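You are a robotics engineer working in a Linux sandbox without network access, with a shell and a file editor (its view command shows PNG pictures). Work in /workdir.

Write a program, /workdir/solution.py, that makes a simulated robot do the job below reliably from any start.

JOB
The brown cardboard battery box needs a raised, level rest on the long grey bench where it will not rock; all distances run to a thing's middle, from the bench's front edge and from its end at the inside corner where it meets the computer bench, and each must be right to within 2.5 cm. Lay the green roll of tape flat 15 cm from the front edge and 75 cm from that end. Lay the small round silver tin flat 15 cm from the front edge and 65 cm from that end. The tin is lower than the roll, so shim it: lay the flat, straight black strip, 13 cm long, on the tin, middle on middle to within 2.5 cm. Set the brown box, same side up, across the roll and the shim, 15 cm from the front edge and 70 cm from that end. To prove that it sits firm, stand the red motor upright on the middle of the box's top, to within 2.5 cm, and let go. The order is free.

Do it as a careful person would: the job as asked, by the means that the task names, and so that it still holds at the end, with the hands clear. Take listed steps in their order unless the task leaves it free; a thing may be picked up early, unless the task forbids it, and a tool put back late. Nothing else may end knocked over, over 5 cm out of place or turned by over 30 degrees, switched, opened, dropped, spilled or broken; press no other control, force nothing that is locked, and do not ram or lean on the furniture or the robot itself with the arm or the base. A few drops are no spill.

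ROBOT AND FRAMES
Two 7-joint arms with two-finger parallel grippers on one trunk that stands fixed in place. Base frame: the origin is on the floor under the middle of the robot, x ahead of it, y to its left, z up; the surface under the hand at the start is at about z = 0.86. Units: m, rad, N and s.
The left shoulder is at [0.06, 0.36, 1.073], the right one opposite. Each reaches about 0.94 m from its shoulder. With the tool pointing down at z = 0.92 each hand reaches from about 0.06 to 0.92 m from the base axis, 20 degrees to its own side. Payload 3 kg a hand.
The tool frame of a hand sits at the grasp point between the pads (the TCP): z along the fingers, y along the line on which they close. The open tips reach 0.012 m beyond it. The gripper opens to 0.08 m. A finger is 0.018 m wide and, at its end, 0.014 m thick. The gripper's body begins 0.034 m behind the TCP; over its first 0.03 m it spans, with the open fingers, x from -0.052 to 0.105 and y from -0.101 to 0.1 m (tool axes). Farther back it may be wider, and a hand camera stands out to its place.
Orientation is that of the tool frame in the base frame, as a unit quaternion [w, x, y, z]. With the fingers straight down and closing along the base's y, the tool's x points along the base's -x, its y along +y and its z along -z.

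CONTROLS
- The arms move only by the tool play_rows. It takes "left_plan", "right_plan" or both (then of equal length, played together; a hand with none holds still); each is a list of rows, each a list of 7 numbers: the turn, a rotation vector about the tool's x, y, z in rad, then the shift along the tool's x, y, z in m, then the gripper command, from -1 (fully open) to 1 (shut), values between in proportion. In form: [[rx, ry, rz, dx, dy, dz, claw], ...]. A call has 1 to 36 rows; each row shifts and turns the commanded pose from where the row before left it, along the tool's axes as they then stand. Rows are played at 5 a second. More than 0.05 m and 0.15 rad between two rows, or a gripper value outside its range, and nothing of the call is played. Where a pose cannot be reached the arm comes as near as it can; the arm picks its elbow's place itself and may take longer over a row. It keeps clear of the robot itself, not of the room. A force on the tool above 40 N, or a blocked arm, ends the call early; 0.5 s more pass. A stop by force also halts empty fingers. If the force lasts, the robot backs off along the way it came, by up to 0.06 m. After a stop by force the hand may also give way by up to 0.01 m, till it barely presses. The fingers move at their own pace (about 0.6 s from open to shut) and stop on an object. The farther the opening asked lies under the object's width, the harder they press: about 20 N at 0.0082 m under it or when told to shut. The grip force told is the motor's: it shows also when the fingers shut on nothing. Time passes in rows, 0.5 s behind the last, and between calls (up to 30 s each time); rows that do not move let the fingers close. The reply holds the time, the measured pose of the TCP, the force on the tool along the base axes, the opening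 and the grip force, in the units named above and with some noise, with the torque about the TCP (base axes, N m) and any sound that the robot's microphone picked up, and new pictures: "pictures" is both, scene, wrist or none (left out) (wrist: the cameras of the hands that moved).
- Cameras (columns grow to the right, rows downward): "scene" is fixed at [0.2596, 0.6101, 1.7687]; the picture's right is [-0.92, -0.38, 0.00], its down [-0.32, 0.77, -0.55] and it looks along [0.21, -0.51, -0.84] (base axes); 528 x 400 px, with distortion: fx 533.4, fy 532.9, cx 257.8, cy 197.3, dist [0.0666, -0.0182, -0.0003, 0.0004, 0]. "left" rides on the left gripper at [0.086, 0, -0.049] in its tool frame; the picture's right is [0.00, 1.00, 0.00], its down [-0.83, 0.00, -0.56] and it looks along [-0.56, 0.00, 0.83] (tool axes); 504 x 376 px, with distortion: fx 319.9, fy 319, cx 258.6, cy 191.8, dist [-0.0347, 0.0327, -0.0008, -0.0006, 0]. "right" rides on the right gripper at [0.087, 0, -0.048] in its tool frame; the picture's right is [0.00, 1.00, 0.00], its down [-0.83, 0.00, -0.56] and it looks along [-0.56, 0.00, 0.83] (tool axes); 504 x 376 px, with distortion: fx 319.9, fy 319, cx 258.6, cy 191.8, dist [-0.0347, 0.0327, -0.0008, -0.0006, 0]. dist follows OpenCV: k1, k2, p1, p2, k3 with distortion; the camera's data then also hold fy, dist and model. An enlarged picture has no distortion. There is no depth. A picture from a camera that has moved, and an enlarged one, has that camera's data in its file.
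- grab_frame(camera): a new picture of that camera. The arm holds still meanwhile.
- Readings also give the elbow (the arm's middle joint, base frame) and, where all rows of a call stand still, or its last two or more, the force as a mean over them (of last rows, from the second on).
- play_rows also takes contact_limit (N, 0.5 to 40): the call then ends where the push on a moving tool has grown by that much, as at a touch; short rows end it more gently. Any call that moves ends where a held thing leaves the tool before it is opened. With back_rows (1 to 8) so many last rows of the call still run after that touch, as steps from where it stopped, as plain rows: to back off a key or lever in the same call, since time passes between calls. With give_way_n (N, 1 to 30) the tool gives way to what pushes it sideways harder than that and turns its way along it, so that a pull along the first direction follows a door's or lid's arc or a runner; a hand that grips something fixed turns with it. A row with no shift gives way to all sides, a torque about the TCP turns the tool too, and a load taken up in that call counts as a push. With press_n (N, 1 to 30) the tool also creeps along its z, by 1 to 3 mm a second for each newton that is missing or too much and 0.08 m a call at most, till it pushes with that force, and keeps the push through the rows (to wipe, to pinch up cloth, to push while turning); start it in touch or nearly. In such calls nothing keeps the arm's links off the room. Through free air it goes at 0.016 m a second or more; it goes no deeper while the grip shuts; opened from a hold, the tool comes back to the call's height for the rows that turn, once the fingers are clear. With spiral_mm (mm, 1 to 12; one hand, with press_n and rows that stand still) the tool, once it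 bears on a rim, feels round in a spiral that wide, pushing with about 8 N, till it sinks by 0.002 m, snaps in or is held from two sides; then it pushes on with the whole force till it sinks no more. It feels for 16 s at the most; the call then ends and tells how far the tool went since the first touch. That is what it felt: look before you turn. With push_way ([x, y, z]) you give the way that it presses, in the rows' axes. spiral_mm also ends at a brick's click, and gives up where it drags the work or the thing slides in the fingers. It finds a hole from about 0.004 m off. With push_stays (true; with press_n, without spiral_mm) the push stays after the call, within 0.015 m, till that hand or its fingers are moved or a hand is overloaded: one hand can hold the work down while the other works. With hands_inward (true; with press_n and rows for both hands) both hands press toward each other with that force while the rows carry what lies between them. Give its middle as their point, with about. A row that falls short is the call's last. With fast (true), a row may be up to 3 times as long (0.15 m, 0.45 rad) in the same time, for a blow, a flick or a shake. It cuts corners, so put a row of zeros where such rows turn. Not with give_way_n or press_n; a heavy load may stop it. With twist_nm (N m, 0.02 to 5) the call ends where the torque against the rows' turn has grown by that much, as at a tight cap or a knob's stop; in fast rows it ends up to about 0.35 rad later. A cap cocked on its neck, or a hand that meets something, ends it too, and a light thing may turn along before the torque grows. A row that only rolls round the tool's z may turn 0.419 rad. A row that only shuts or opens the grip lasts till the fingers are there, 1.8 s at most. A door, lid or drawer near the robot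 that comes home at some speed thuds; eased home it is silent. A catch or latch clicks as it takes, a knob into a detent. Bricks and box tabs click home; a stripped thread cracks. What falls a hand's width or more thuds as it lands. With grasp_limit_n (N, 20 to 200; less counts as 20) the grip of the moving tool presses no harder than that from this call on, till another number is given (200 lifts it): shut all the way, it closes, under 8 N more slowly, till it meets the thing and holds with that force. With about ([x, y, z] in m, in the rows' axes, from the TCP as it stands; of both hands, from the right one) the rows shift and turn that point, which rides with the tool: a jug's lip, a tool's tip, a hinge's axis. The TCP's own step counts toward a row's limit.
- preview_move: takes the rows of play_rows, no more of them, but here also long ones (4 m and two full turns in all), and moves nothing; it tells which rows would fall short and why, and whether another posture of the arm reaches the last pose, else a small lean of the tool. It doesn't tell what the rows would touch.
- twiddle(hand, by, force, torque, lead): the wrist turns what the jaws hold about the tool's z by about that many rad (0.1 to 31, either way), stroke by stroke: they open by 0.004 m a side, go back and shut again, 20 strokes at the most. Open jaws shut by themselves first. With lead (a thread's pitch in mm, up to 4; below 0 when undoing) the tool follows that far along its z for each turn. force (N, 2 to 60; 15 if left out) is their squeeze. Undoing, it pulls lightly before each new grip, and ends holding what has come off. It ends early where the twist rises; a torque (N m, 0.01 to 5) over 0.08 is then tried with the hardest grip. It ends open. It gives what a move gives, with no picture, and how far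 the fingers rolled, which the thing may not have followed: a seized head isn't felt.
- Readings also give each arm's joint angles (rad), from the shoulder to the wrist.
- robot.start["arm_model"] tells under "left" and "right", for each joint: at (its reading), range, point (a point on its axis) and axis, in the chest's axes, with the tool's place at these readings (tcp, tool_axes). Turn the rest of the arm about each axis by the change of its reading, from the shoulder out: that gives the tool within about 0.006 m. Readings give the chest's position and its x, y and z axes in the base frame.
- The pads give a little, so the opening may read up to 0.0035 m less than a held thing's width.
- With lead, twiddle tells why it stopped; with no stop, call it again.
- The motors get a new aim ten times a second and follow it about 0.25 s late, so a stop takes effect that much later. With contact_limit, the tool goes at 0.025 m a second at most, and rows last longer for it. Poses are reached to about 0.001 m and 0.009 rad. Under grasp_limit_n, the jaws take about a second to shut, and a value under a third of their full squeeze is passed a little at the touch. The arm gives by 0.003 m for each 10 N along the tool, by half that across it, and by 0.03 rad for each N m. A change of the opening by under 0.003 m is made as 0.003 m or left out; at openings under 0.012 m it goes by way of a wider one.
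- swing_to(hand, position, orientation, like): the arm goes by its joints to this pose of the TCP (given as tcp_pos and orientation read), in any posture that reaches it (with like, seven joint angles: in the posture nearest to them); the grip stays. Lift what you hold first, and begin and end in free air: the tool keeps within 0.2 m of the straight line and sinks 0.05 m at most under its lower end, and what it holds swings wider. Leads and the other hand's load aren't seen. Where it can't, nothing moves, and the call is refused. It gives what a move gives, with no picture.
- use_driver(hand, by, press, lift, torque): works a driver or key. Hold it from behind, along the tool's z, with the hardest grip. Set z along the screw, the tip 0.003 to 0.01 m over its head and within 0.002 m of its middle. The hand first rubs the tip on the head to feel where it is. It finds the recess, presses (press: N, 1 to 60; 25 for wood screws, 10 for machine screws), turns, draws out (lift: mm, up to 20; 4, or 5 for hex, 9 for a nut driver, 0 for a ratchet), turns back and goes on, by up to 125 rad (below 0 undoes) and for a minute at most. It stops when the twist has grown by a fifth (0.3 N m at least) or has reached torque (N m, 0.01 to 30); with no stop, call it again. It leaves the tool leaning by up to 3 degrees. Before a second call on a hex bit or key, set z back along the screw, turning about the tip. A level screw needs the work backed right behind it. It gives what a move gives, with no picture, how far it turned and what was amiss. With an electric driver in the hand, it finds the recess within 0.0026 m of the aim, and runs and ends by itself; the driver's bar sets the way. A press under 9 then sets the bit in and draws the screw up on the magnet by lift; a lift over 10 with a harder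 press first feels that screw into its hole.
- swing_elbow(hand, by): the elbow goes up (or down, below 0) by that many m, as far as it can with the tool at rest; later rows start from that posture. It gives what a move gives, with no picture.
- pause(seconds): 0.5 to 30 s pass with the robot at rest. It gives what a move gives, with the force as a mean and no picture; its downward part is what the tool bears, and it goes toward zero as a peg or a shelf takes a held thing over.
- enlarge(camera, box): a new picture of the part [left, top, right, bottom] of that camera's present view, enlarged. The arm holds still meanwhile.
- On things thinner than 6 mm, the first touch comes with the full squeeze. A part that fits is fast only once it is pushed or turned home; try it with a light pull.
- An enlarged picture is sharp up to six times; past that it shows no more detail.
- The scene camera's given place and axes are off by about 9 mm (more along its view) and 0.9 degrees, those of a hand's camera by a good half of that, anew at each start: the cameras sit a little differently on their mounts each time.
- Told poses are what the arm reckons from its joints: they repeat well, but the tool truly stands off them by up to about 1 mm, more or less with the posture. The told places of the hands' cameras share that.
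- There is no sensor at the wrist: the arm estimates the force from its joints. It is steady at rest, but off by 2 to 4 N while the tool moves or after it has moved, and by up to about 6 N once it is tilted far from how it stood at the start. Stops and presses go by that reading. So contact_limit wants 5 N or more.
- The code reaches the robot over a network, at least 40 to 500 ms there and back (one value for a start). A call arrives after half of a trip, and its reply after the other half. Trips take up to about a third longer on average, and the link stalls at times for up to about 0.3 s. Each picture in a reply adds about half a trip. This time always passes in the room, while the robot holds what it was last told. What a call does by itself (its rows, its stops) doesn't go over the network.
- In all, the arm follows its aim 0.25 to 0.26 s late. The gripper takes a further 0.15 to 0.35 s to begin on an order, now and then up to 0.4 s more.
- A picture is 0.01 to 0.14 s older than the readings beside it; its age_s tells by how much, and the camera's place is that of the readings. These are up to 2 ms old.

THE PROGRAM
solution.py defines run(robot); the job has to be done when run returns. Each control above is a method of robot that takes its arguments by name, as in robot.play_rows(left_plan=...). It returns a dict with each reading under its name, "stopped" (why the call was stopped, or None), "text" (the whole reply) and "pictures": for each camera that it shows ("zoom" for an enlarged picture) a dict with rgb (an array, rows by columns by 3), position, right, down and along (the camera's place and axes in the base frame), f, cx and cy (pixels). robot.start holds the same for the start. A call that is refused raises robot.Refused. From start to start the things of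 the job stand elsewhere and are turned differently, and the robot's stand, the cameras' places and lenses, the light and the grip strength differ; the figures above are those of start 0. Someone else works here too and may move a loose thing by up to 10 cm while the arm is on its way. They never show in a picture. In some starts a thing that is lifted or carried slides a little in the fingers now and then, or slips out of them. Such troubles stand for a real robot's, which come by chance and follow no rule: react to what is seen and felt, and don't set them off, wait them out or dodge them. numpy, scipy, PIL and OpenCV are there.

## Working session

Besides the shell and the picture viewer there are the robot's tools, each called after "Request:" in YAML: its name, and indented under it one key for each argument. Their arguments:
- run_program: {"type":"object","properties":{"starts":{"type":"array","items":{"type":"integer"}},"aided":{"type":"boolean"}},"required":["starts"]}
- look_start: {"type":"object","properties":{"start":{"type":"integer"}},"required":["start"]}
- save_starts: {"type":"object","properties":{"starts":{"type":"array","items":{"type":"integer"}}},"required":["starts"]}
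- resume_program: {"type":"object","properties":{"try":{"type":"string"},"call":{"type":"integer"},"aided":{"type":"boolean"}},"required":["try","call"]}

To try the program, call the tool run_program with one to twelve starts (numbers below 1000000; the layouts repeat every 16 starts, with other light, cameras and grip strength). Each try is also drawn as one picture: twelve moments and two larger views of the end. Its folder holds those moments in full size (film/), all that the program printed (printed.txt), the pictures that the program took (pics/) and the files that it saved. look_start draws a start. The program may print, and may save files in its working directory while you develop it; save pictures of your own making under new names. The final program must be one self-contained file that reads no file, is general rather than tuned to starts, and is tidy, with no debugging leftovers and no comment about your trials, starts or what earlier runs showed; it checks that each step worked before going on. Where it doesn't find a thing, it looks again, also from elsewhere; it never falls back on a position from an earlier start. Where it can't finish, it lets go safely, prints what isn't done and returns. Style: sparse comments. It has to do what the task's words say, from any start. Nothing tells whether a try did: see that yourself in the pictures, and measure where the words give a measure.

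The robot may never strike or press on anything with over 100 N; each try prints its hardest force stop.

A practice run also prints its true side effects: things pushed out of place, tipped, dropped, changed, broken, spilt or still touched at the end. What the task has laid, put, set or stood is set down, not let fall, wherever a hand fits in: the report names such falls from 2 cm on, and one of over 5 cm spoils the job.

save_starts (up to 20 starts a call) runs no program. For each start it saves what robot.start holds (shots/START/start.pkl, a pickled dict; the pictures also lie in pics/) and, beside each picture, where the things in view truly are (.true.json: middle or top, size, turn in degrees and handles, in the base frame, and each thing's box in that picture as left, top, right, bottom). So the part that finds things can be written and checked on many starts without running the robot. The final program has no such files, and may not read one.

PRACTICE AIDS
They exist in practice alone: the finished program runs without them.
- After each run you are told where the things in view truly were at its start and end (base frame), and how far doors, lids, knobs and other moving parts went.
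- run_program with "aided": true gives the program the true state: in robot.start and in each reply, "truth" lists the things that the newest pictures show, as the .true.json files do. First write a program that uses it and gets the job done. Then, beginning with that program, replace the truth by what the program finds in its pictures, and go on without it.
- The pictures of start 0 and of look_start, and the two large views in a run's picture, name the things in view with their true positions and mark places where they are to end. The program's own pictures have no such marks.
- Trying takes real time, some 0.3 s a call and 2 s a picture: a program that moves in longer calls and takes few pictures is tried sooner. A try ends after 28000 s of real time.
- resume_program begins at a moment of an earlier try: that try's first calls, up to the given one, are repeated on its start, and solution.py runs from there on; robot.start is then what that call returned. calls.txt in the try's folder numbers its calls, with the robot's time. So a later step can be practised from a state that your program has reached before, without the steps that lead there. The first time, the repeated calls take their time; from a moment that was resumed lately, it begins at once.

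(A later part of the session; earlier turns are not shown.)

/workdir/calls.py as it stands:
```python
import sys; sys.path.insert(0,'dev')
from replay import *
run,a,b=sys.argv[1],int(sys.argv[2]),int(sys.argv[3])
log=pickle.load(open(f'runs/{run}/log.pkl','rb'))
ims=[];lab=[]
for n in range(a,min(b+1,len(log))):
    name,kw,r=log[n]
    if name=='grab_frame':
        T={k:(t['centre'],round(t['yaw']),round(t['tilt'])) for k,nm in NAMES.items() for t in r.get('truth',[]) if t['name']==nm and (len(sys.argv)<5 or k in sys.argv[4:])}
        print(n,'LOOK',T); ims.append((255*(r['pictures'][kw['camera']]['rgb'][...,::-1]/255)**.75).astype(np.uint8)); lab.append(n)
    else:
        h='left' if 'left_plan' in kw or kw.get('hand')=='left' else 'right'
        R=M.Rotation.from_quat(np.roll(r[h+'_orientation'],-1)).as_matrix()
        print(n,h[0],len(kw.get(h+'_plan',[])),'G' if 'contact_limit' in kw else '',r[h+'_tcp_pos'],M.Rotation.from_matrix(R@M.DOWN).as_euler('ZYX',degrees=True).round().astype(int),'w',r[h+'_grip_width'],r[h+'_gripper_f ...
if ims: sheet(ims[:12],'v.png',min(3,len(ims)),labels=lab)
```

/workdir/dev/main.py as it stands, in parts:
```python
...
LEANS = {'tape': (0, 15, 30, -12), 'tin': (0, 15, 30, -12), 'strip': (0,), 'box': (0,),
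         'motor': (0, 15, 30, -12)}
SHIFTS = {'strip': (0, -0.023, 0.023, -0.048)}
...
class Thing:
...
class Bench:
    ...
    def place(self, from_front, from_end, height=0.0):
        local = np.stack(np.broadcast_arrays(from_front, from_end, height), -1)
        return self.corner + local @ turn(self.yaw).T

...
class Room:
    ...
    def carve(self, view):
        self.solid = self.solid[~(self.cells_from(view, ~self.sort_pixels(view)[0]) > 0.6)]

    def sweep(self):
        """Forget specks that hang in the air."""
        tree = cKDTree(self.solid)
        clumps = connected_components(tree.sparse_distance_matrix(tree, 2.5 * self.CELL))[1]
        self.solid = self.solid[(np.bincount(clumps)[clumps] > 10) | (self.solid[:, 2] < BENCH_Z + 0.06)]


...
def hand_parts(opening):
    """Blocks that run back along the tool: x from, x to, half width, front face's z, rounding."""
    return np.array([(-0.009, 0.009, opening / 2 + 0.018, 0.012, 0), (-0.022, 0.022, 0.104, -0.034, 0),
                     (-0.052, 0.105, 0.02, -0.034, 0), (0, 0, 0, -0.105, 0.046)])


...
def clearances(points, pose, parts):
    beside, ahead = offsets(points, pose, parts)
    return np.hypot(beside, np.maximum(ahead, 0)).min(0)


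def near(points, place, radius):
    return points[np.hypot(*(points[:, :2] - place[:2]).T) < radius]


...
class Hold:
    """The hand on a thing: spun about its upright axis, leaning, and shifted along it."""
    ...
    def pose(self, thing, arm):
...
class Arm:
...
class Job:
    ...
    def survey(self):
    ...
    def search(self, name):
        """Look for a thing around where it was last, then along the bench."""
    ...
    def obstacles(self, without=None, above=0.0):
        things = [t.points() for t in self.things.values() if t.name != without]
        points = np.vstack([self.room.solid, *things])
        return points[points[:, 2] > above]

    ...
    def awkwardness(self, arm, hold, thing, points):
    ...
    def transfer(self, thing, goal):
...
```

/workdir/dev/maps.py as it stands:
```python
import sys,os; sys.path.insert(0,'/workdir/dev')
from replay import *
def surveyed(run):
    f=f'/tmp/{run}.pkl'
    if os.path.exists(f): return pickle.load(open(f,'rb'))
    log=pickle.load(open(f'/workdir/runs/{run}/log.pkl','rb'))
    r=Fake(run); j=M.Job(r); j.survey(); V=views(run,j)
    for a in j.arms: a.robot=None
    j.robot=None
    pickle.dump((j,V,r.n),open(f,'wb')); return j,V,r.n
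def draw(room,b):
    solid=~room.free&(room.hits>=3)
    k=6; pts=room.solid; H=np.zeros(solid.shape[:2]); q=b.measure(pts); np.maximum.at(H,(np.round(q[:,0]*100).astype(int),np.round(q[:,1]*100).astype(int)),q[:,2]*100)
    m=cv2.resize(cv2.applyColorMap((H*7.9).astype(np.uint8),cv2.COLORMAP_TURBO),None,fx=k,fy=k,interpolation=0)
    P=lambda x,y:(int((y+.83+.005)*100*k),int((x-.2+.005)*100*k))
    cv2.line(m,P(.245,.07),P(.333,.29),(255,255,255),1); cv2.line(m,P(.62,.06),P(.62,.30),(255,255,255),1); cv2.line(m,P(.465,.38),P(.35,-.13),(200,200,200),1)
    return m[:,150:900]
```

Request:
run_program:
  starts: [55,71,19,22,24,26]
  aided: true

```text
start 55: the program ran to its end; ended at 321 s after 150 calls; force stops 0; side effects: none; picture: runs/014_start55/film.png
truly, at the start (base frame, m): insulating tape middle [0.5, -0.07, 0.869], turned -180.0 degrees; solder paste tin middle [0.52, -0.22, 0.867], turned -180.0 degrees; frame arm middle [0.29, -0.05, 0.862], turned -90.0 degrees; battery box middle [0.465, 0.28, 1.01], turned -176.0 degrees; brushless motor middle [0.492, -0.35, 0.879], turned -180.0 degrees; black mapping drone second propeller middle [0.62, 0.08, 1.001], turned to 0.0 degrees (shut 0.0, open 360.0); black mapping drone middle [0.455, 0.28, 0.927], turned -180.0 degrees; black mapping drone first propeller middle [0.29, 0.08, 1.001], turned to -0.0 degrees (shut 0.0, open 360.0); telemetry radio middle [0.56, -0.612, 1.02], turned -180.0 degrees; black mapping drone third propeller middle [0.62, 0.48, 1.001], turned to 0.0 degrees (shut 0.0, open 360.0); gimbal box middle [0.51, -0.6, 0.915], turned -178.0 degrees
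truly, at the end (base frame, m): insulating tape middle [0.35, -0.18, 0.87], turned 165.0 degrees; solder paste tin middle [0.352, -0.281, 0.867], turned 133.0 degrees; frame arm middle [0.353, -0.283, 0.876], turned 0.0 degrees; battery box middle [0.351, -0.229, 0.909], turned 90.0 degrees; brushless motor middle [0.343, -0.23, 0.958], turned 180.0 degrees; black mapping drone fourth propeller middle [0.29, 0.48, 1.001], turned to 0.0 degrees (shut 0.0, open 360.0); grey inspection drone middle [0.455, 0.685, 0.986], turned -90.0 degrees; black mapping drone third propeller middle [0.62, 0.48, 1.001], turned to 0.0 degrees (shut 0.0, open 360.0); black mapping drone middle [0.455, 0.28, 0.927], turned -180.0 degrees; telemetry radio middle [0.56, -0.612, 1.02], turned -180.0 degrees; gimbal box middle [0.51, -0.6, 0.915], turned -178.0 degrees
truly, parts that move: black mapping drone second propeller turns from 0 (shut) to 360 (open) degrees: 0 at the start, 0 to 0 on the way, 0 at the end; black mapping drone first propeller turns from 0 (shut) to 360 (open) degrees: -0 at the start, -0 to -0 on the way, 0 at the end; black mapping drone third propeller turns from 0 (shut) to 360 (open) degrees: 0 at the start, 0 to 0 on the way, 0 at the end; grey inspection drone first propeller turns from 0 (shut) to 360 (open) degrees: 0 at the start, 0 to 0 on the way, 0 at the end; grey inspection drone fourth propeller turns from 0 (shut) to 360 (open) degrees: 0 at the start, 0 to 0 on the way, 0 at the end; black mapping drone fourth propeller turns from 0 (shut) to 360 (open) degrees: -0 at the start, -0 to -0 on the way, 0 at the end
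STOP 126 right stopped in row 3 (right hand): the held thing [0.5007, -0.3505, 0.9162] [-1.5, 1.2, -2.1] 0.0269
Setback: the motor slipped out of the fingers.
The job is done.
#37 tin r y90>45 l15 s0 c1.0 h3 #53 strip r y90>90 l0 s-48 c2.5 h4 #71 strip l y-86>0 l0 s23 c2.0 h5 #88 tape l y-15>-30 l0 s0 c0.0 h4 #104 box l y4>-90 l0 s0 c0.5 h22 #120 motor r y-0>0 l0 s0 c0.0 #135 motor r y0>0 l0 s0 c0.0 h12 t=321

start 71: the program ran to its end; ended at 252 s after 125 calls; force stops 0; side effects: none; picture: runs/014_start71/film.png
truly, at the start (base frame, m): insulating tape middle [0.5, -0.07, 0.869], turned -180.0 degrees; solder paste tin middle [0.52, -0.22, 0.867], turned -180.0 degrees; frame arm middle [0.29, -0.05, 0.862], turned -90.0 degrees; battery box middle [0.465, 0.28, 1.01], turned -176.0 degrees; brushless motor middle [0.492, -0.35, 0.879], turned -180.0 degrees; black mapping drone second propeller middle [0.62, 0.08, 1.001], turned to 0.0 degrees (shut 0.0, open 360.0); telemetry radio middle [0.56, -0.612, 1.02], turned -180.0 degrees; black mapping drone first propeller middle [0.29, 0.08, 1.001], turned to -0.0 degrees (shut 0.0, open 360.0); black mapping drone middle [0.455, 0.28, 0.927], turned -180.0 degrees; gimbal box middle [0.51, -0.6, 0.915], turned -178.0 degrees; black mapping drone third propeller middle [0.62, 0.48, 1.001], turned to 0.0 degrees (shut 0.0, open 360.0)
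truly, at the end (base frame, m): insulating tape middle [0.5, -0.07, 0.869], turned -180.0 degrees; solder paste tin middle [0.351, -0.278, 0.867], turned -135.0 degrees; frame arm middle [0.26, -0.032, 0.862], turned -89.0 degrees; brushless motor middle [0.492, -0.35, 0.879], turned -180.0 degrees; black mapping drone fourth propeller middle [0.29, 0.48, 1.001], turned to -0.0 degrees (shut 0.0, open 360.0); grey inspection drone middle [0.455, 0.685, 0.986], turned -90.0 degrees; black mapping drone middle [0.455, 0.28, 0.927], turned 180.0 degrees; telemetry radio middle [0.56, -0.612, 1.02], turned -180.0 degrees; gimbal box middle [0.51, -0.6, 0.915], turned -178.0 degrees; speed controller middle [0.29, -0.54, 0.865], turned -150.0 degrees
truly, parts that move: black mapping drone second propeller turns from 0 (shut) to 360 (open) degrees: 0 at the start, 0 to 0 on the way, -0 at the end; black mapping drone first propeller turns from 0 (shut) to 360 (open) degrees: -0 at the start, -0 to 0.5 on the way, 0.5 at the end; black mapping drone third propeller turns from 0 (shut) to 360 (open) degrees: 0 at the start, 0 to 0 on the way, 0 at the end; grey inspection drone first propeller turns from 0 (shut) to 360 (open) degrees: 0 at the start, 0 to 0 on the way, 0 at the end; grey inspection drone fourth propeller turns from 0 (shut) to 360 (open) degrees: 0 at the start, 0 to 0 on the way, 0 at the end; black mapping drone fourth propeller turns from 0 (shut) to 360 (open) degrees: -0 at the start, -0 to -0 on the way, -0 at the end
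Setback: the strip is not where it was.
Setback: the right hand met something on its way down.
Setback: the right hand met something on its way down.
Setback: the right hand met something on its way down.
Setback: the right hand met something on its way down.
Setback: the right hand met something on its way down.
Setback: the right hand met something on its way down.
Not done: strip, tape, box, motor.
#37 tin r y-75>-30 l15 s0 c1.2 h3 #53 strip r y90>90 l0 s-48 c2.5 h4 #71 strip l y-88>0 l0 s23 c2.3 #84 strip r y91>91 l0 s-48 c5.3 #91 strip r y91>91 l0 s-48 c8.3 #98 strip r y91>91 l0 s-48 c11.2 #105 strip r y90>91 l0 s-48 c14.3 #112 strip r y91>90 l0 s-48 c17.3 #119 strip r y91>91 l0 s-23 c19.8 t=252

start 19: the program ran to its end; ended at 297 s after 148 calls; force stops 0; side effects: none; picture: runs/014_start19/film.png
truly, at the start (base frame, m): insulating tape middle [0.55, 0.03, 0.869], turned 180.0 degrees; solder paste tin middle [0.57, -0.12, 0.867], turned 180.0 degrees; frame arm middle [0.34, 0.05, 0.862], turned -90.0 degrees; battery box middle [0.515, 0.38, 1.01], turned -176.0 degrees; brushless motor middle [0.542, -0.25, 0.879], turned 180.0 degrees; black mapping drone first propeller middle [0.34, 0.18, 1.001], turned to -0.0 degrees (shut 0.0, open 360.0); black mapping drone second propeller middle [0.67, 0.18, 1.001], turned to 0.0 degrees (shut 0.0, open 360.0); black mapping drone middle [0.505, 0.38, 0.927], turned 180.0 degrees; grey inspection drone fourth propeller middle [0.385, 0.585, 1.12], turned to 0.0 degrees (shut 0.0, open 360.0); grey inspection drone first propeller middle [0.625, 0.585, 1.12], turned to 0.0 degrees (shut 0.0, open 360.0)
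truly, at the end (base frame, m): insulating tape middle [0.398, -0.078, 0.87], turned -165.0 degrees; solder paste tin middle [0.398, -0.177, 0.867], turned -162.0 degrees; frame arm middle [0.397, -0.176, 0.876], turned 179.0 degrees; battery box middle [0.398, -0.128, 0.909], turned 90.0 degrees; brushless motor middle [0.392, -0.128, 0.958], turned 180.0 degrees; grey inspection drone fourth propeller middle [0.385, 0.585, 1.12], turned to 0.0 degrees (shut 0.0, open 360.0); black mapping drone fourth propeller middle [0.34, 0.58, 1.001], turned to -0.0 degrees (shut 0.0, open 360.0); grey inspection drone first propeller middle [0.625, 0.585, 1.12], turned to 0.0 degrees (shut 0.0, open 360.0); black mapping drone first propeller middle [0.34, 0.18, 1.001], turned to -0.0 degrees (shut 0.0, open 360.0); black mapping drone middle [0.505, 0.38, 0.927], turned 180.0 degrees; telemetry radio middle [0.61, -0.513, 1.02], turned 180.0 degrees; gimbal box middle [0.56, -0.5, 0.915], turned -178.0 degrees; speed controller middle [0.34, -0.44, 0.865], turned -150.0 degrees
truly, parts that move: black mapping drone first propeller turns from 0 (shut) to 360 (open) degrees: -0 at the start, -0 to -0 on the way, -0 at the end; black mapping drone second propeller turns from 0 (shut) to 360 (open) degrees: 0 at the start, 0 to 0 on the way, -0 at the end; grey inspection drone fourth propeller turns from 0 (shut) to 360 (open) degrees: 0 at the start, 0 to 0 on the way, 0 at the end; grey inspection drone first propeller turns from 0 (shut) to 360 (open) degrees: 0 at the start, 0 to 0 on the way, 0 at the end; black mapping drone fourth propeller turns from 0 (shut) to 360 (open) degrees: -0 at the start, -0 to -0 on the way, -0 at the end; black mapping drone third propeller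 turns from 0 (shut) to 360 (open) degrees: 0 at the start, 0 to 0 on the way, -0 at the end; copier copy button slides from 0 (shut) to 4 (open) mm: -0 at the start, -0 to -0 on the way, -0 at the end
STOP 44 right stopped in row 5 (right hand): the held thing [0.4007, -0.1759, 0.909] [0.0, 2.5, 0.2] 0.0119
Setback: the tin slipped out of the fingers.
Setback: the tape slipped out of the fingers.
The job is done.
#37 tin r y30>15 l0 s0 c0.0 h4 #51 tin r y0>0 l0 s0 c0.0 h3 #67 strip r y90>0 l0 s-48 c2.5 h5 #84 tape r y15>30 l0 s0 c0.0 h4 #101 tape l y15>30 l0 s0 c0.0 h4 #117 box l y4>-90 l0 s0 c0.4 h21 #133 motor r y0>0 l0 s0 c0.0 h11 t=296

start 22: the program ran to its end; ended at 324 s after 135 calls; force stops 0; side effects: none; picture: runs/014_start22/film.png
truly, at the start (base frame, m): insulating tape middle [0.5, 0.03, 0.869], turned -180.0 degrees; solder paste tin middle [0.52, -0.12, 0.867], turned -180.0 degrees; frame arm middle [0.29, 0.05, 0.862], turned -90.0 degrees; battery box middle [0.465, 0.38, 1.01], turned -176.0 degrees; brushless motor middle [0.492, -0.25, 0.879], turned -180.0 degrees; black mapping drone second propeller middle [0.62, 0.18, 1.001], turned to 0.0 degrees (shut 0.0, open 360.0); telemetry radio middle [0.56, -0.512, 1.02], turned -180.0 degrees; gimbal box middle [0.51, -0.5, 0.915], turned -178.0 degrees; grey inspection drone first propeller middle [0.575, 0.585, 1.12], turned to 0.0 degrees (shut 0.0, open 360.0); black mapping drone middle [0.455, 0.38, 0.927], turned -180.0 degrees; black mapping drone third propeller middle [0.62, 0.58, 1.001], turned to 0.0 degrees (shut 0.0, open 360.0)
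truly, at the end (base frame, m): insulating tape middle [0.35, -0.077, 0.87], turned -165.0 degrees; drone bench top [0.44, 0.65, 0.86], turned -180.0 degrees; solder paste tin middle [0.349, -0.178, 0.867], turned -155.0 degrees; frame arm middle [0.348, -0.18, 0.876], turned 180.0 degrees; battery box middle [0.351, -0.126, 0.909], turned 89.0 degrees; brushless motor middle [0.343, -0.127, 0.958], turned -180.0 degrees; grey inspection drone fourth propeller middle [0.335, 0.585, 1.12], turned to 0.0 degrees (shut 0.0, open 360.0); grey inspection drone first propeller middle [0.575, 0.585, 1.12], turned to 0.0 degrees (shut 0.0, open 360.0); black mapping drone fourth propeller middle [0.29, 0.58, 1.001], turned to 0.0 degrees (shut 0.0, open 360.0); telemetry radio middle [0.56, -0.512, 1.02], turned -180.0 degrees; black mapping drone middle [0.455, 0.38, 0.927], turned -180.0 degrees; black mapping drone first propeller middle [0.29, 0.18, 1.001], turned to 0.0 degrees (shut 0.0, open 360.0); gimbal box middle [0.51, -0.5, 0.915], turned -178.0 degrees; black mapping drone third propeller middle [0.62, 0.58, 1.001], turned to 0.0 degrees (shut 0.0, open 360.0); speed controller middle [0.29, -0.44, 0.865], turned -150.0 degrees; grey inspection drone middle [0.455, 0.785, 0.986], turned -90.0 degrees
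truly, parts that move: black mapping drone second propeller turns from 0 (shut) to 360 (open) degrees: 0 at the start, 0 to 0 on the way, 0 at the end; grey inspection drone first propeller turns from 0 (shut) to 360 (open) degrees: 0 at the start, 0 to 0 on the way, 0 at the end; black mapping drone third propeller turns from 0 (shut) to 360 (open) degrees: 0 at the start, 0 to 0 on the way, 0 at the end; grey inspection drone fourth propeller turns from 0 (shut) to 360 (open) degrees: 0 at the start, 0 to 0 on the way, 0 at the end; black mapping drone fourth propeller turns from 0 (shut) to 360 (open) degrees: -0 at the start, -0 to -0 on the way, 0 at the end; black mapping drone first propeller turns from 0 (shut) to 360 (open) degrees: -0 at the start, -0 to -0 on the way, 0 at the end; copier copy button slides from 0 (shut) to 4 (open) mm: -0 at the start, -0 to -0 on the way, -0 at the end
Setback: the right hand met something on its way down.
Setback: the strip is not where it was.
The job is done.
#37 tin r y30>15 l0 s0 c0.0 #42 tin r y-45>-15 l0 s0 c0.1 h4 #58 strip r y90>-0 l0 s-23 c4.1 #70 strip r y91>-0 l0 s0 c0.4 h5 #87 tape r y15>30 l0 s0 c0.0 h4 #104 box l y4>-90 l0 s0 c0.4 h16 #120 motor r y0>-0 l0 s0 c0.0 h11 t=324

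start 24: the program ran to its end; ended at 265 s after 131 calls; force stops 0; side effects: none; picture: runs/014_start24/film.png
truly, at the start (base frame, m): insulating tape middle [0.5, 0.03, 0.869], turned 180.0 degrees; drone bench top [0.44, 0.65, 0.86], turned 180.0 degrees; solder paste tin middle [0.52, -0.12, 0.867], turned 180.0 degrees; frame arm middle [0.29, 0.05, 0.862], turned -90.0 degrees; battery box middle [0.465, 0.38, 1.01], turned -176.0 degrees; brushless motor middle [0.492, -0.25, 0.879], turned 180.0 degrees; black mapping drone second propeller middle [0.62, 0.18, 1.001], turned to 0.0 degrees (shut 0.0, open 360.0); black mapping drone middle [0.455, 0.38, 0.927], turned 180.0 degrees; black mapping drone third propeller middle [0.62, 0.58, 1.001], turned to 0.0 degrees (shut 0.0, open 360.0); telemetry radio middle [0.56, -0.513, 1.02], turned 180.0 degrees; grey inspection drone fourth propeller middle [0.335, 0.585, 1.12], turned to 0.0 degrees (shut 0.0, open 360.0); black mapping drone first propeller middle [0.29, 0.18, 1.001], turned to -0.0 degrees (shut 0.0, open 360.0); gimbal box middle [0.51, -0.5, 0.915], turned -178.0 degrees
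truly, at the end (base frame, m): insulating tape middle [0.349, -0.08, 0.87], turned -149.0 degrees; drone bench top [0.44, 0.65, 0.86], turned 180.0 degrees; solder paste tin middle [0.349, -0.179, 0.867], turned 166.0 degrees; frame arm middle [0.338, -0.18, 0.876], turned -169.0 degrees; battery box middle [0.35, -0.13, 0.909], turned 90.0 degrees; brushless motor middle [0.342, -0.127, 0.958], turned 180.0 degrees; grey inspection drone fourth propeller middle [0.335, 0.585, 1.12], turned to 0.0 degrees (shut 0.0, open 360.0); grey inspection drone first propeller middle [0.575, 0.585, 1.12], turned to 0.0 degrees (shut 0.0, open 360.0); black mapping drone fourth propeller middle [0.29, 0.58, 1.001], turned to -0.0 degrees (shut 0.0, open 360.0); telemetry radio middle [0.56, -0.513, 1.02], turned 180.0 degrees; black mapping drone middle [0.455, 0.38, 0.927], turned 180.0 degrees; black mapping drone first propeller middle [0.29, 0.18, 1.001], turned to -0.0 degrees (shut 0.0, open 360.0); gimbal box middle [0.51, -0.5, 0.915], turned -178.0 degrees; black mapping drone third propeller middle [0.62, 0.58, 1.001], turned to -0.0 degrees (shut 0.0, open 360.0); speed controller middle [0.29, -0.44, 0.865], turned -150.0 degrees; grey inspection drone middle [0.455, 0.785, 0.986], turned -90.0 degrees
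truly, parts that move: black mapping drone second propeller turns from 0 (shut) to 360 (open) degrees: 0 at the start, 0 to 0 on the way, -0 at the end; black mapping drone third propeller turns from 0 (shut) to 360 (open) degrees: 0 at the start, 0 to 0 on the way, -0 at the end; grey inspection drone fourth propeller turns from 0 (shut) to 360 (open) degrees: 0 at the start, 0 to 0 on the way, 0 at the end; black mapping drone first propeller turns from 0 (shut) to 360 (open) degrees: -0 at the start, -0 to -0 on the way, -0 at the end; black mapping drone fourth propeller turns from 0 (shut) to 360 (open) degrees: -0 at the start, -0 to -0 on the way, -0 at the end; grey inspection drone first propeller turns from 0 (shut) to 360 (open) degrees: 0 at the start, 0 to 0 on the way, 0 at the end; copier copy button slides from 0 (shut) to 4 (open) mm: -0 at the start, -0 to -0 on the way, -0 at the end
STOP 62 right stopped in row 3 (right hand): the held thing [0.3264, -0.1774, 0.9084] [0.4, 0.7, -1.7] 0.0
Setback: the strip slipped out of the fingers.
STOP 109 right stopped in row 1 (right hand): the held thing [0.4985, -0.2414, 0.9202] [-0.5, 0.2, 0.7] 0.0
Setback: the motor slipped out of the fingers.
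The job is done.
#37 tin r y30>15 l0 s0 c0.0 h4 #53 strip r y90>0 l0 s-23 c4.0 h5 #70 tape l y15>45 l0 s0 c0.1 h4 #86 box l y4>-90 l0 s0 c0.4 h27 #102 motor r y0>0 l0 s0 c0.0 h11 #116 motor r y0>0 l0 s0 c0.0 h11 t=265

start 26: the program ran to its end; ended at 250 s after 118 calls; force stops 0; side effects: none; picture: runs/014_start26/film.png
truly, at the start (base frame, m): insulating tape middle [0.6, -0.02, 0.869], turned 180.0 degrees; solder paste tin middle [0.62, -0.17, 0.867], turned 180.0 degrees; frame arm middle [0.39, 0.0, 0.862], turned -90.0 degrees; battery box middle [0.565, 0.33, 1.01], turned -176.0 degrees; brushless motor middle [0.592, -0.3, 0.879], turned 180.0 degrees; black mapping drone second propeller middle [0.72, 0.13, 1.001], turned to 0.0 degrees (shut 0.0, open 360.0); black mapping drone first propeller middle [0.39, 0.13, 1.001], turned to -0.0 degrees (shut 0.0, open 360.0); black mapping drone middle [0.555, 0.33, 0.927], turned 180.0 degrees; grey inspection drone first propeller middle [0.675, 0.535, 1.12], turned to 0.0 degrees (shut 0.0, open 360.0); grey inspection drone fourth propeller middle [0.435, 0.535, 1.12], turned to 0.0 degrees (shut 0.0, open 360.0)
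truly, at the end (base frame, m): insulating tape middle [0.451, -0.128, 0.87], turned 165.0 degrees; solder paste tin middle [0.449, -0.229, 0.867], turned 165.0 degrees; frame arm middle [0.451, -0.229, 0.876], turned -176.0 degrees; battery box middle [0.451, -0.18, 0.909], turned 90.0 degrees; brushless motor middle [0.444, -0.18, 0.958], turned -180.0 degrees; grey inspection drone fourth propeller middle [0.435, 0.535, 1.12], turned to 0.0 degrees (shut 0.0, open 360.0); black mapping drone fourth propeller middle [0.39, 0.53, 1.001], turned to 0.0 degrees (shut 0.0, open 360.0); grey inspection drone first propeller middle [0.675, 0.535, 1.12], turned to 0.0 degrees (shut 0.0, open 360.0); black mapping drone first propeller middle [0.39, 0.13, 1.001], turned to 0.0 degrees (shut 0.0, open 360.0); black mapping drone middle [0.555, 0.33, 0.927], turned 180.0 degrees; speed controller middle [0.39, -0.49, 0.865], turned -150.0 degrees; grey inspection drone middle [0.555, 0.735, 0.986], turned -90.0 degrees; telemetry radio middle [0.66, -0.563, 1.02], turned 180.0 degrees
truly, parts that move: black mapping drone second propeller turns from 0 (shut) to 360 (open) degrees: 0 at the start, 0 to 0 on the way, 0 at the end; black mapping drone first propeller turns from 0 (shut) to 360 (open) degrees: -0 at the start, -0 to -0 on the way, 0 at the end; grey inspection drone first propeller turns from 0 (shut) to 360 (open) degrees: 0 at the start, 0 to 0 on the way, 0 at the end; grey inspection drone fourth propeller turns from 0 (shut) to 360 (open) degrees: 0 at the start, 0 to 0 on the way, 0 at the end; black mapping drone fourth propeller turns from 0 (shut) to 360 (open) degrees: -0 at the start, -0 to -0 on the way, 0 at the end; black mapping drone third propeller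 turns from 0 (shut) to 360 (open) degrees: 0 at the start, 0 to 0 on the way, 0 at the end; tall camera drone fourth propeller turns from 0 (shut) to 360 (open) degrees: 0 at the start, 0 to 0 on the way, 0 at the end
The job is done.
#37 tin r y30>15 l0 s0 c0.0 h4 #53 strip r y90>0 l0 s-48 c2.5 h5 #70 tape r y-15>-30 l0 s0 c0.0 h3 #87 box l y4>-90 l0 s0 c0.6 h20 #103 motor r y-0>0 l0 s0 c0.0 h11 t=250
```

```bash
cd /workdir && python calls.py 014_start71 68 100 strip 2>&1 | cut -c1-160
```

```text
68 LOOK {'strip': ([0.359, -0.043, 0.862], -89, 0)}
69 r 13  [0.3797, -0.4203, 1.2905] [0 0 0] w 0.0799 0.2 F [1.2, 0.5, -1.1] 
70 l 16  [0.3574, -0.0141, 1.0428] [-89   0   0] w 0.0799 0.1 F [-0.2, -0.3, 0.5] 
71 LOOK {'strip': ([0.359, -0.043, 0.862], -89, 0)}
72 l 3  [0.3602, -0.0654, 1.0332] [-89   0   0] w 0.0799 0.1 F [0.8, -2.6, 0.9] 
73 l 3  [0.3607, -0.0651, 1.0328] [-88   0   0] w 0.0479 0.0 F [1.0, -1.4, -0.1] 
74 l 7 G [0.3597, -0.0659, 0.8999] [-88   0   0] w 0.0479 0.1 F [1.7, -1.1, 1.4] 
75 LOOK {'strip': ([0.26, -0.032, 0.862], -89, 0)}
76 l 8  [0.3603, -0.0651, 1.0399] [-88   0   0] w 0.0479 0.0 F [1.5, -1.1, -1.2] 
77 l 3  [0.3598, -0.0648, 1.0396] [-89   0   0] w 0.0799 0.0 F [2.0, -1.7, -0.8] 
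78 l 16  [0.3778, 0.4211, 1.2889] [0 0 0] w 0.0799 0.2 F [0.3, -2.3, -1.0] 
79 r 10  [0.3102, -0.043, 1.1887] [ 0 10  0] w 0.0799 0.0 F [2.0, 0.3, -0.4] 
80 LOOK {'strip': ([0.26, -0.032, 0.862], -89, 0)}
81 r 11  [0.342, -0.0872, 1.1905] [70 10  0] w 0.0799 0.0 F [1.8, 0.2, -1.0] 
82 LOOK {'strip': ([0.26, -0.032, 0.862], -89, 0)}
83 r 5  [0.2618, -0.1367, 1.042] [90  0  0] w 0.0799 0.1 F [2.7, 0.6, -1.8] 
84 LOOK {'strip': ([0.26, -0.032, 0.862], -89, 0)}
85 r 2  [0.2605, -0.0828, 1.0323] [90  0  0] w 0.0799 0.0 F [1.5, -0.3, -1.2] 
86 r 3  [0.2605, -0.0836, 1.0319] [91  0  0] w 0.0479 0.1 F [1.2, 0.3, -1.0] 
87 r 7 G [0.2613, -0.0829, 0.9585] [90  0  0] w 0.0479 0.1 F [-0.5, -0.7, 1.1] in row 5 (right hand): the force on the tool changed by as muc
88 r 5  [0.2621, -0.0828, 1.0401] [90  0  0] w 0.0479 0.1 F [1.4, -0.5, -1.1] 
89 r 3  [0.2615, -0.0827, 1.0401] [90  0  0] w 0.0799 0.0 F [1.0, -0.3, -0.9] 
90 r 2  [0.2613, -0.1384, 1.0423] [91  0  0] w 0.0799 0.1 F [0.8, -0.9, -0.9] 
91 LOOK {'strip': ([0.26, -0.032, 0.862], -89, 0)}
92 r 2  [0.2612, -0.0828, 1.032] [90  0  0] w 0.0799 0.0 F [0.8, 1.1, -0.7] 
93 r 3  [0.2613, -0.0825, 1.032] [90  0  0] w 0.0479 0.1 F [0.7, 1.4, -0.2] 
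94 r 7 G [0.2609, -0.0832, 0.9581] [91  0  0] w 0.0479 0.0 F [2.0, 0.2, -0.1] in row 5 (right hand): the force on the tool changed by as muc
95 r 5  [0.2607, -0.0832, 1.0401] [91  0  0] w 0.0479 0.0 F [1.8, 0.6, -1.3] 
96 r 3  [0.2605, -0.0833, 1.0401] [91  0  0] w 0.0799 0.2 F [2.0, 0.5, -1.2] 
97 r 2  [0.2621, -0.1374, 1.0425] [91  0  0] w 0.0799 0.1 F [1.7, 0.9, -1.7] 
98 LOOK {'strip': ([0.26, -0.032, 0.862], -89, 0)}
99 r 2  [0.2602, -0.0839, 1.0319] [91  0  0] w 0.0799 0.0 F [0.7, 0.5, -0.5] 
100 r 3  [0.2604, -0.0839, 1.0319] [91  0  0] w 0.0479 0.1 F [0.7, 0.7, -0.6] 
```

View /workdir/runs/014_start71/film.png

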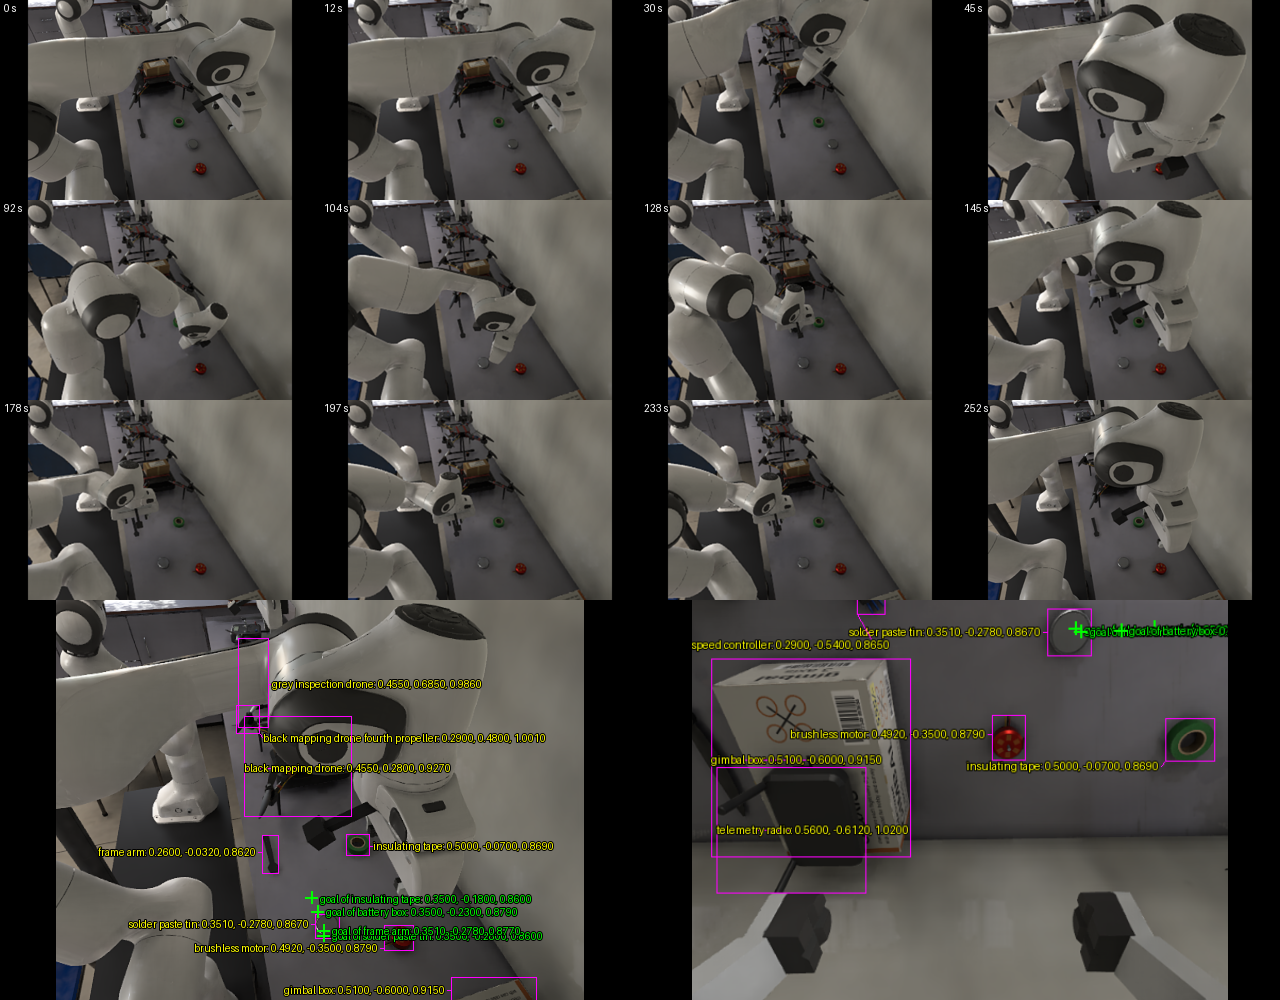

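```bash
cd /workdir && cat > t14.py <<'E'
import numpy as np; np.set_printoptions(linewidth=200,precision=3,suppress=True)
import sys; sys.path.insert(0,'dev')
from maps import *
run=sys.argv[1]; upto=int(sys.argv[2])
j,V,n=surveyed(run)
for v in V:
    if n<v.n<=upto and v.at[2]>1.06: j.room.carve(v); j.room.sweep()
    if v.n<=upto and 'strip' in v.truth: T=v.truth['strip']
th=M.Thing('strip',np.r_[T['centre'][:2],.86],T['yaw']); j.things['strip']=th; print(th)
pts=M.near(np.vstack([j.obstacles('strip',th.foot[2]+.003),j.room.wall]),th.foot,.3)
b=pts[(pts[:,2]>.97)&(pts[:,0]<th.foot[0]+.03)]; b=b[np.argsort(b[:,1])][:12]; print(b.T)
for arm in j.arms:
  for lean in (0,-15,15):
    for sh in (0.023,0,-.023,-.048):
        for spin in (0,180):
            h=M.Hold(spin,lean,sh); p=h.pose(th,arm); c=j.awkwardness(arm,h,th,pts)
            if np.isfinite(c): print(arm.side,lean,sh,round(p[3]),'cost %.2f'%c,'clear %.3f'%M.clearances(pts,p,M.hand_parts(.048)).min())
E
python t14.py 014_start71 84; python t14.py 014_start24 53
```

```text
Thing(name='strip', foot=array([ 0.26 , -0.032,  0.86 ]), yaw=-89.0, pitch=0.0, roll=0.0, score=1.0)
[[ 0.249  0.249  0.249  0.259  0.259  0.249  0.249  0.249  0.259  0.259  0.259  0.259]
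 [-0.018 -0.018 -0.018 -0.018 -0.018 -0.008 -0.008 -0.008 -0.008 -0.008 -0.008 -0.008]
 [ 0.992  1.002  1.012  1.002  1.012  0.992  1.002  1.012  0.992  1.002  1.012  1.022]]
right 0 -0.023 91 cost 12.67 clear 0.000
right 0 -0.048 91 cost 3.92 clear 0.010
right -15 0 91 cost 8.82 clear 0.000
right -15 -0.023 91 cost 1.69 clear 0.016
Thing(name='strip', foot=array([0.29, 0.05, 0.86]), yaw=-90.0, pitch=0.0, roll=0.0, score=1.0)
[[0.248 0.248 0.248 0.258 0.258 0.248 0.248 0.248 0.248 0.258 0.258 0.258]
 [0.081 0.081 0.081 0.081 0.081 0.091 0.091 0.091 0.091 0.091 0.091 0.091]
 [0.982 0.992 1.002 1.002 1.012 0.972 0.982 0.992 1.002 0.982 0.992 1.002]]
left 15 0.023 -90 cost 8.70 clear 0.002
left 15 0 -90 cost 14.90 clear 0.000
right 0 0 90 cost 10.93 clear 0.000
right 0 -0.023 90 cost 3.53 clear 0.012
right 0 -0.048 90 cost 0.20 clear 0.030
right -15 0.023 90 cost 7.03 clear 0.003
right -15 0 90 cost 1.30 clear 0.017
right -15 -0.023 90 cost 0.20 clear 0.037
right -15 -0.048 90 cost 0.20 clear 0.058
right 15 -0.048 90 cost 7.58 clear 0.002
```

```bash
cd /workdir && python calls.py 014_start22 36 46 tin 2>&1 | cut -c1-200;  python calls.py 014_start24 86 96 box 2>&1 | cut -c1-200
```

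```text
36 r 10  [0.4701, -0.1498, 1.046] [30  0  0] w 0.0799 0.1 F [0.1, -0.4, 1.2] 
37 LOOK {'tin': ([0.52, -0.12, 0.867], -180, 0)}
38 r 2  [0.5206, -0.1219, 1.0355] [30  0  0] w 0.0799 0.0 F [-2.4, -2.4, 1.4] 
39 r 7 G [0.5197, -0.122, 0.9165] [30  0  0] w 0.0799 0.0 F [-0.9, -0.6, -0.9] in row 7 (right hand): the force on the tool changed by as muc
40 r 7  [0.5196, -0.1223, 1.0402] [30  0  0] w 0.0799 0.0 F [1.3, -1.8, -1.2] 
41 r 11  [0.4805, -0.0825, 1.0449] [-45   0   0] w 0.0799 0.2 F [2.6, -1.5, 0.8] 
42 LOOK {'tin': ([0.52, -0.12, 0.867], -180, 0)}
43 r 2  [0.5189, -0.1177, 1.0351] [-45   0   0] w 0.0799 0.2 F [1.9, 0.0, 1.0] 
44 r 7 G [0.5194, -0.1189, 0.9087] [-45   0   0] w 0.0799 0.1 F [2.0, -2.3, 1.7] 
45 LOOK {'tin': ([0.52, -0.12, 0.867], -180, 0)}
46 r 9 G [0.5211, -0.1204, 0.8744] [-45   0   0] w 0.0799 0.0 F [1.1, -0.4, 3.4] 
86 LOOK {'box': ([0.465, 0.38, 1.01], -176, 0)}
87 l 2  [0.4625, 0.3787, 1.1825] [4 0 0] w 0.0796 0.0 F [-1.0, -1.3, 0.9] 
88 l 6 G [0.4634, 0.3793, 1.0774] [4 0 0] w 0.0796 0.0 F [0.4, -1.6, 0.9] 
89 LOOK {'box': ([0.465, 0.38, 1.01], -176, 0)}
90 l 15 G [0.4642, 0.3794, 1.0218] [4 0 0] w 0.0796 0.1 F [0.1, 0.5, -0.2] 
91 l 3  [0.4642, 0.3795, 1.0219] [4 0 0] w 0.075 25.0 F [-1.6, 0.2, 1.5] 
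92 l 3  [0.4635, 0.3797, 1.0565] [4 0 0] w 0.075 25.2 F [-0.2, -0.2, -10.1] 
93 l 25  [0.3482, -0.1284, 0.9531] [-90   0   0] w 0.075 25.3 F [-0.7, -1.3, -8.8] 
94 l 5 G [0.349, -0.1283, 0.9318] [-90   0   0] w 0.075 24.9 F [0.2, -0.8, -9.0] 
95 l 22 G [0.3491, -0.1289, 0.9215] [-90   0   0] w 0.075 25.2 F [0.0, -0.8, -9.1] in row 7 (left hand): the force on the tool changed by as much
96 l 3  [0.3491, -0.129, 0.9218] [-90   0   0] w 0.08 0.1 F [-0.2, -1.1, -0.7] 
```

```bash
cd /workdir && cat > dev/exp_strip.py <<'E'


def run(robot):
    job = Job(robot)
    job.survey()
    arm = job.arms[1]
    old = Arm.move
    state = {}

    def truth():
        r = robot.grab_frame(camera='right')
        t = [t for t in r['truth'] if t['name'] == 'frame arm']
        return (t[0]['centre'], round(t[0]['yaw']), round(t[0]['tilt'], 1)) if t else None

    def move(self, path, *a, **k):
        old(self, path, *a, **k)
        if self.claw > 0.9:
            print('   held', self.width, self.pose.round(3)[:3], truth())
    Arm.move = move
    spots = [job.bench.place(0.16, 0.66), job.bench.place(0.13, 0.76)]
    for k, (lean, shift) in enumerate([(-15, -.023), (-15, 0), (-15, -.048), (-15, -.035), (-15, .023), (0, -.048), (15, 0), (-20, -.023)]):
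        LEANS['strip'], SHIFTS['strip'] = (lean,), (shift,)
        goal = Thing('strip', spots[k % 2].copy(), 0 if k % 2 == 0 else 60)
        print(lean, shift)
        job.arms, both = [arm], job.arms
        global DETOUR
        DETOUR = 100
        try:
            job.transfer(job.things['strip'], goal)
            print('   end', goal.foot.round(3), goal.yaw, truth())
        except Setback as s:
            print('   setback', s)
            if 'strip' in job.unsure:
                job.search('strip')
        job.arms = both
E
cat dev/main.py dev/exp_strip.py > solution.py
```

```text
(no output)
```

Request:
run_program:
  starts: [1]
  aided: true

```text
start 1: the program ran to its end; ended at 390 s after 195 calls; force stops 0; side effects: none; picture: runs/015_start1/film.png
truly, at the start (base frame, m): insulating tape middle [0.6, -0.02, 0.869], turned 180.0 degrees; solder paste tin middle [0.62, -0.17, 0.867], turned 180.0 degrees; frame arm middle [0.39, 0.0, 0.862], turned -90.0 degrees; battery box middle [0.565, 0.33, 1.01], turned -176.0 degrees; brushless motor middle [0.592, -0.3, 0.879], turned 180.0 degrees; black mapping drone second propeller middle [0.72, 0.13, 1.001], turned to 0.0 degrees (shut 0.0, open 360.0); black mapping drone first propeller middle [0.39, 0.13, 1.001], turned to -0.0 degrees (shut 0.0, open 360.0); black mapping drone middle [0.555, 0.33, 0.927], turned 180.0 degrees; grey inspection drone first propeller middle [0.675, 0.535, 1.12], turned to 0.0 degrees (shut 0.0, open 360.0); black mapping drone third propeller middle [0.72, 0.53, 1.001], turned to 0.0 degrees (shut 0.0, open 360.0); black mapping drone fourth propeller middle [0.39, 0.53, 1.001], turned to -0.0 degrees (shut 0.0, open 360.0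)
truly, at the end (base frame, m): insulating tape middle [0.6, -0.02, 0.869], turned 180.0 degrees; drone bench top [0.54, 0.6, 0.86], turned 180.0 degrees; solder paste tin middle [0.62, -0.17, 0.867], turned 180.0 degrees; frame arm middle [0.432, -0.117, 0.862], turned -120.0 degrees; battery box middle [0.565, 0.33, 1.01], turned -176.0 degrees; brushless motor middle [0.592, -0.3, 0.879], turned 180.0 degrees; grey inspection drone fourth propeller middle [0.435, 0.535, 1.12], turned to 0.0 degrees (shut 0.0, open 360.0); black mapping drone fourth propeller middle [0.39, 0.53, 1.001], turned to -0.0 degrees (shut 0.0, open 360.0); grey inspection drone first propeller middle [0.675, 0.535, 1.12], turned to 0.0 degrees (shut 0.0, open 360.0); black mapping drone first propeller middle [0.39, 0.13, 1.001], turned to -0.0 degrees (shut 0.0, open 360.0); black mapping drone middle [0.555, 0.33, 0.927], turned 180.0 degrees; grey inspection drone middle [0.555, 0.735, 0.986], turned -90.0 degrees
truly, parts that move: black mapping drone second propeller turns from 0 (shut) to 360 (open) degrees: 0 at the start, 0 to 0 on the way, 0 at the end; black mapping drone first propeller turns from 0 (shut) to 360 (open) degrees: -0 at the start, -0 to -0 on the way, -0 at the end; grey inspection drone first propeller turns from 0 (shut) to 360 (open) degrees: 0 at the start, 0 to 0 on the way, 0 at the end; black mapping drone third propeller turns from 0 (shut) to 360 (open) degrees: 0 at the start, 0 to 0 on the way, 0 at the end; black mapping drone fourth propeller turns from 0 (shut) to 360 (open) degrees: -0 at the start, -0 to -0 on the way, -0 at the end; grey inspection drone fourth propeller turns from 0 (shut) to 360 (open) degrees: 0 at the start, 0 to 0 on the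 way, 0 at the end
-15 -0.023
   held 0.0275 [ 0.393 -0.039  0.908] ([0.392, -0.009, 0.896], -89, 0)
   held 0.0275 [ 0.426 -0.221  0.908] ([0.457, -0.219, 0.896], -177, 0)
   end [ 0.461 -0.22   0.86 ] 0 ([0.466, -0.218, 0.862], -177, 0)
-15 0
   held 0.024 [ 0.458 -0.219  0.908] ([0.457, -0.219, 0.896], -177, 0)
   held 0.024 [ 0.424 -0.13   0.908] ([0.424, -0.13, 0.896], -120, 0)
   end [ 0.43 -0.12  0.86] 60 ([0.43, -0.122, 0.862], -120, 0)
-15 -0.048
   held 0.0285 [ 0.4   -0.177  0.909] ([0.425, -0.132, 0.896], -119, 0)
   held 0.0285 [ 0.402 -0.22   0.908] ([0.454, -0.22, 0.896], -179, 0)
   end [ 0.461 -0.22   0.86 ] 0 ([0.463, -0.22, 0.862], -179, 0)
-15 -0.035
   held 0.0282 [ 0.414 -0.221  0.909] ([0.454, -0.221, 0.897], -179, 0)
   held 0.0282 [ 0.408 -0.159  0.908] ([0.427, -0.125, 0.896], -120, 0)
   end [ 0.43 -0.12  0.86] 60 ([0.431, -0.119, 0.862], -120, 0)
-15 0.023
   held 0.0218 [ 0.438 -0.107  0.908] ([0.427, -0.127, 0.896], -121, 0)
   held 0.0218 [ 0.474 -0.221  0.908] ([0.451, -0.221, 0.897], 179, 0)
   end [ 0.461 -0.22   0.86 ] 0 ([0.459, -0.22, 0.862], 179, 0)
0 -0.048
   held 0.0285 [ 0.409 -0.219  0.908] ([0.459, -0.22, 0.897], 179, 0)
   held 0.0285 [ 0.406 -0.162  0.907] ([0.431, -0.119, 0.897], -120, 0)
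   end [ 0.43 -0.12  0.86] 60 ([0.432, -0.118, 0.862], -119, 0)
15 0
   held 0.024 [ 0.438 -0.111  0.908] ([0.436, -0.115, 0.896], -121, 0)
   held 0.024 [ 0.472 -0.22   0.909] ([0.466, -0.22, 0.897], 179, 1)
   end [ 0.461 -0.22   0.86 ] 0 ([0.457, -0.22, 0.862], 179, 0)
-20 -0.023
   held 0.0269 [ 0.416 -0.219  0.908] ([0.445, -0.22, 0.895], 179, 0)
   held 0.0269 [ 0.412 -0.153  0.908] ([0.426, -0.128, 0.894], -120, 0)
   end [ 0.43 -0.12  0.86] 60 ([0.432, -0.117, 0.862], -120, 0)
```

```bash
cd /workdir && for f in runs/00[5-8]*/printed.txt; do echo "== $f"; grep -E "strip|STOP" $f | cut -c1-420; done; ls dev
```

```text
== runs/005_start0/printed.txt
== runs/006_start0/printed.txt
== runs/006_start1/printed.txt
== runs/006_start12/printed.txt
== runs/006_start13/printed.txt
== runs/006_start14/printed.txt
== runs/006_start4/printed.txt
== runs/006_start5/printed.txt
== runs/006_start7/printed.txt
== runs/007_start0/printed.txt
#29 tape l y-0>-0 l0 s0 c0.0 | #46 tin l y-45>-45 l-12 s0 c0.5 | #64 strip r y90>180 l-12 s0 c9.1 | #83 box l y4>-90 l0 s0 c0.4 | #100 motor r y-75>-30 l-12 s0 c0.6 t=241
== runs/007_start12/printed.txt
STOP 113 right stopped in row 1 (right hand): the held thing [0.6472, -0.2924, 0.9189] [0.2, 1.1, 0.3] 0.0092
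#29 tape r y0>-0 l0 s0 c0.3 | #35 tape r y45>-0 l-12 s0 c1.1 | #52 tin r y30>45 l0 s0 c0.1 | #69 strip r y90>-0 l0 s-23 c3.2 | #88 box l y4>-90 l0 s0 c0.8 | #105 motor r y-90>-45 l0 s0 c0.3 | #120 motor r y-75>-30 l-12 s0 c0.6 t=277
== runs/008_start12/printed.txt
#33 tape r y0>-0 l0 s0 c0.3 h3 #50 tin r y30>45 l0 s0 c0.1 h4 #67 strip r y90>-0 l0 s-23 c0.8 h5 #86 box l y4>-90 l0 s0 c0.8 h20 #103 motor r y0>-0 l0 s0 c0.0 h12 t=228
== runs/008_start14/printed.txt
#33 tape l y0>0 l0 s0 c0.3 h3 #51 tin r y30>45 l0 s0 c0.2 #57 tin r y15>45 l0 s0 c0.8 h3 #74 strip r y90>0 l0 s0 c0.4 #82 strip l y-90>-0 l0 s23 c1.4 h5 #100 box l y4>-90 l0 s0 c0.5 h21 #117 motor r y0>0 l0 s0 c0.0 h11 t=296
== runs/008_start4/printed.txt
#33 tape l y0>0 l0 s0 c0.0 #39 tape l y0>0 l0 s0 c0.0 h4 #56 tin l y30>45 l0 s0 c0.1 h4 #74 strip r y90>180 l-12 s0 c5.7 h7 #95 box l y4>-90 l0 s0 c0.4 h33 #112 motor r y0>0 l0 s0 c0.0 h11 t=274
== runs/008_start5/printed.txt
STOP 82 right stopped in row 13 (right hand): the held thin [0.4252, -0.2766, 0.9209] [-0.9, 0.7, 0.0] 0.0
STOP 139 right stopped in row 2 (right hand): the force on t [0.4669, -0.2263, 0.891] [-0.2, 0.1, 0.8] 0.0475
STOP 148 right stopped in row 2 (right hand): the force on t [0.4674, -0.2261, 0.8914] [-0.1, 1.2, 1.9] 0.0475
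STOP 193 right stopped in row 3 (right hand): the force on t [0.4675, -0.2264, 0.8912] [-1.2, -0.5, 1.5] 0.0475
STOP 229 right stopped in row 3 (right hand): the force on t [0.4676, -0.2262, 0.8913] [-1.0, 1.4, 0.7] 0.0475
STOP 256 right stopped in row 2 (right hand): the force on t [0.4669, -0.2265, 0.8911] [-1.8, -0.3, 2.5] 0.0475
Not done: strip, box, motor.
#33 tape r y0>0 l0 s0 c0.0 #39 tape r y0>0 l0 s0 c0.0 h4 #56 tin r y30>45 l0 s0 c0.1 h4 #73 strip r y90>0 l0 s-23 c0.8 h5 #89 strip r y23>0 l0 s23 c19.1 #98 strip r y23>0 l0 s23 c19.2 #107 strip r y23>0 l0 s23 c19.1 #116 strip r y22>0 l0 s23 c19.1 #125 strip r y22>0 l0 s23 c19.1 #134 strip r y23>0 l0 s23 c19.1 #143 strip r y23>0 l0 s23 c19.1 #152 strip r y22>0 l0 s23 c19.1 #161 strip r y23>0 l0 s23 c19.1 #170 strip r
aided.py
ba.py
base.py
cam.py
ev.py
exp_strip.py
fing.py
main.py
main_008.py
main_011.py
maps.py
p1_see.py
p2_plan.py
p3_job.py
replay.py
sheet.py
sol_010.py
sol_011.py
sol_012.py
sol_013.py
sol_014.py
tail.py
```

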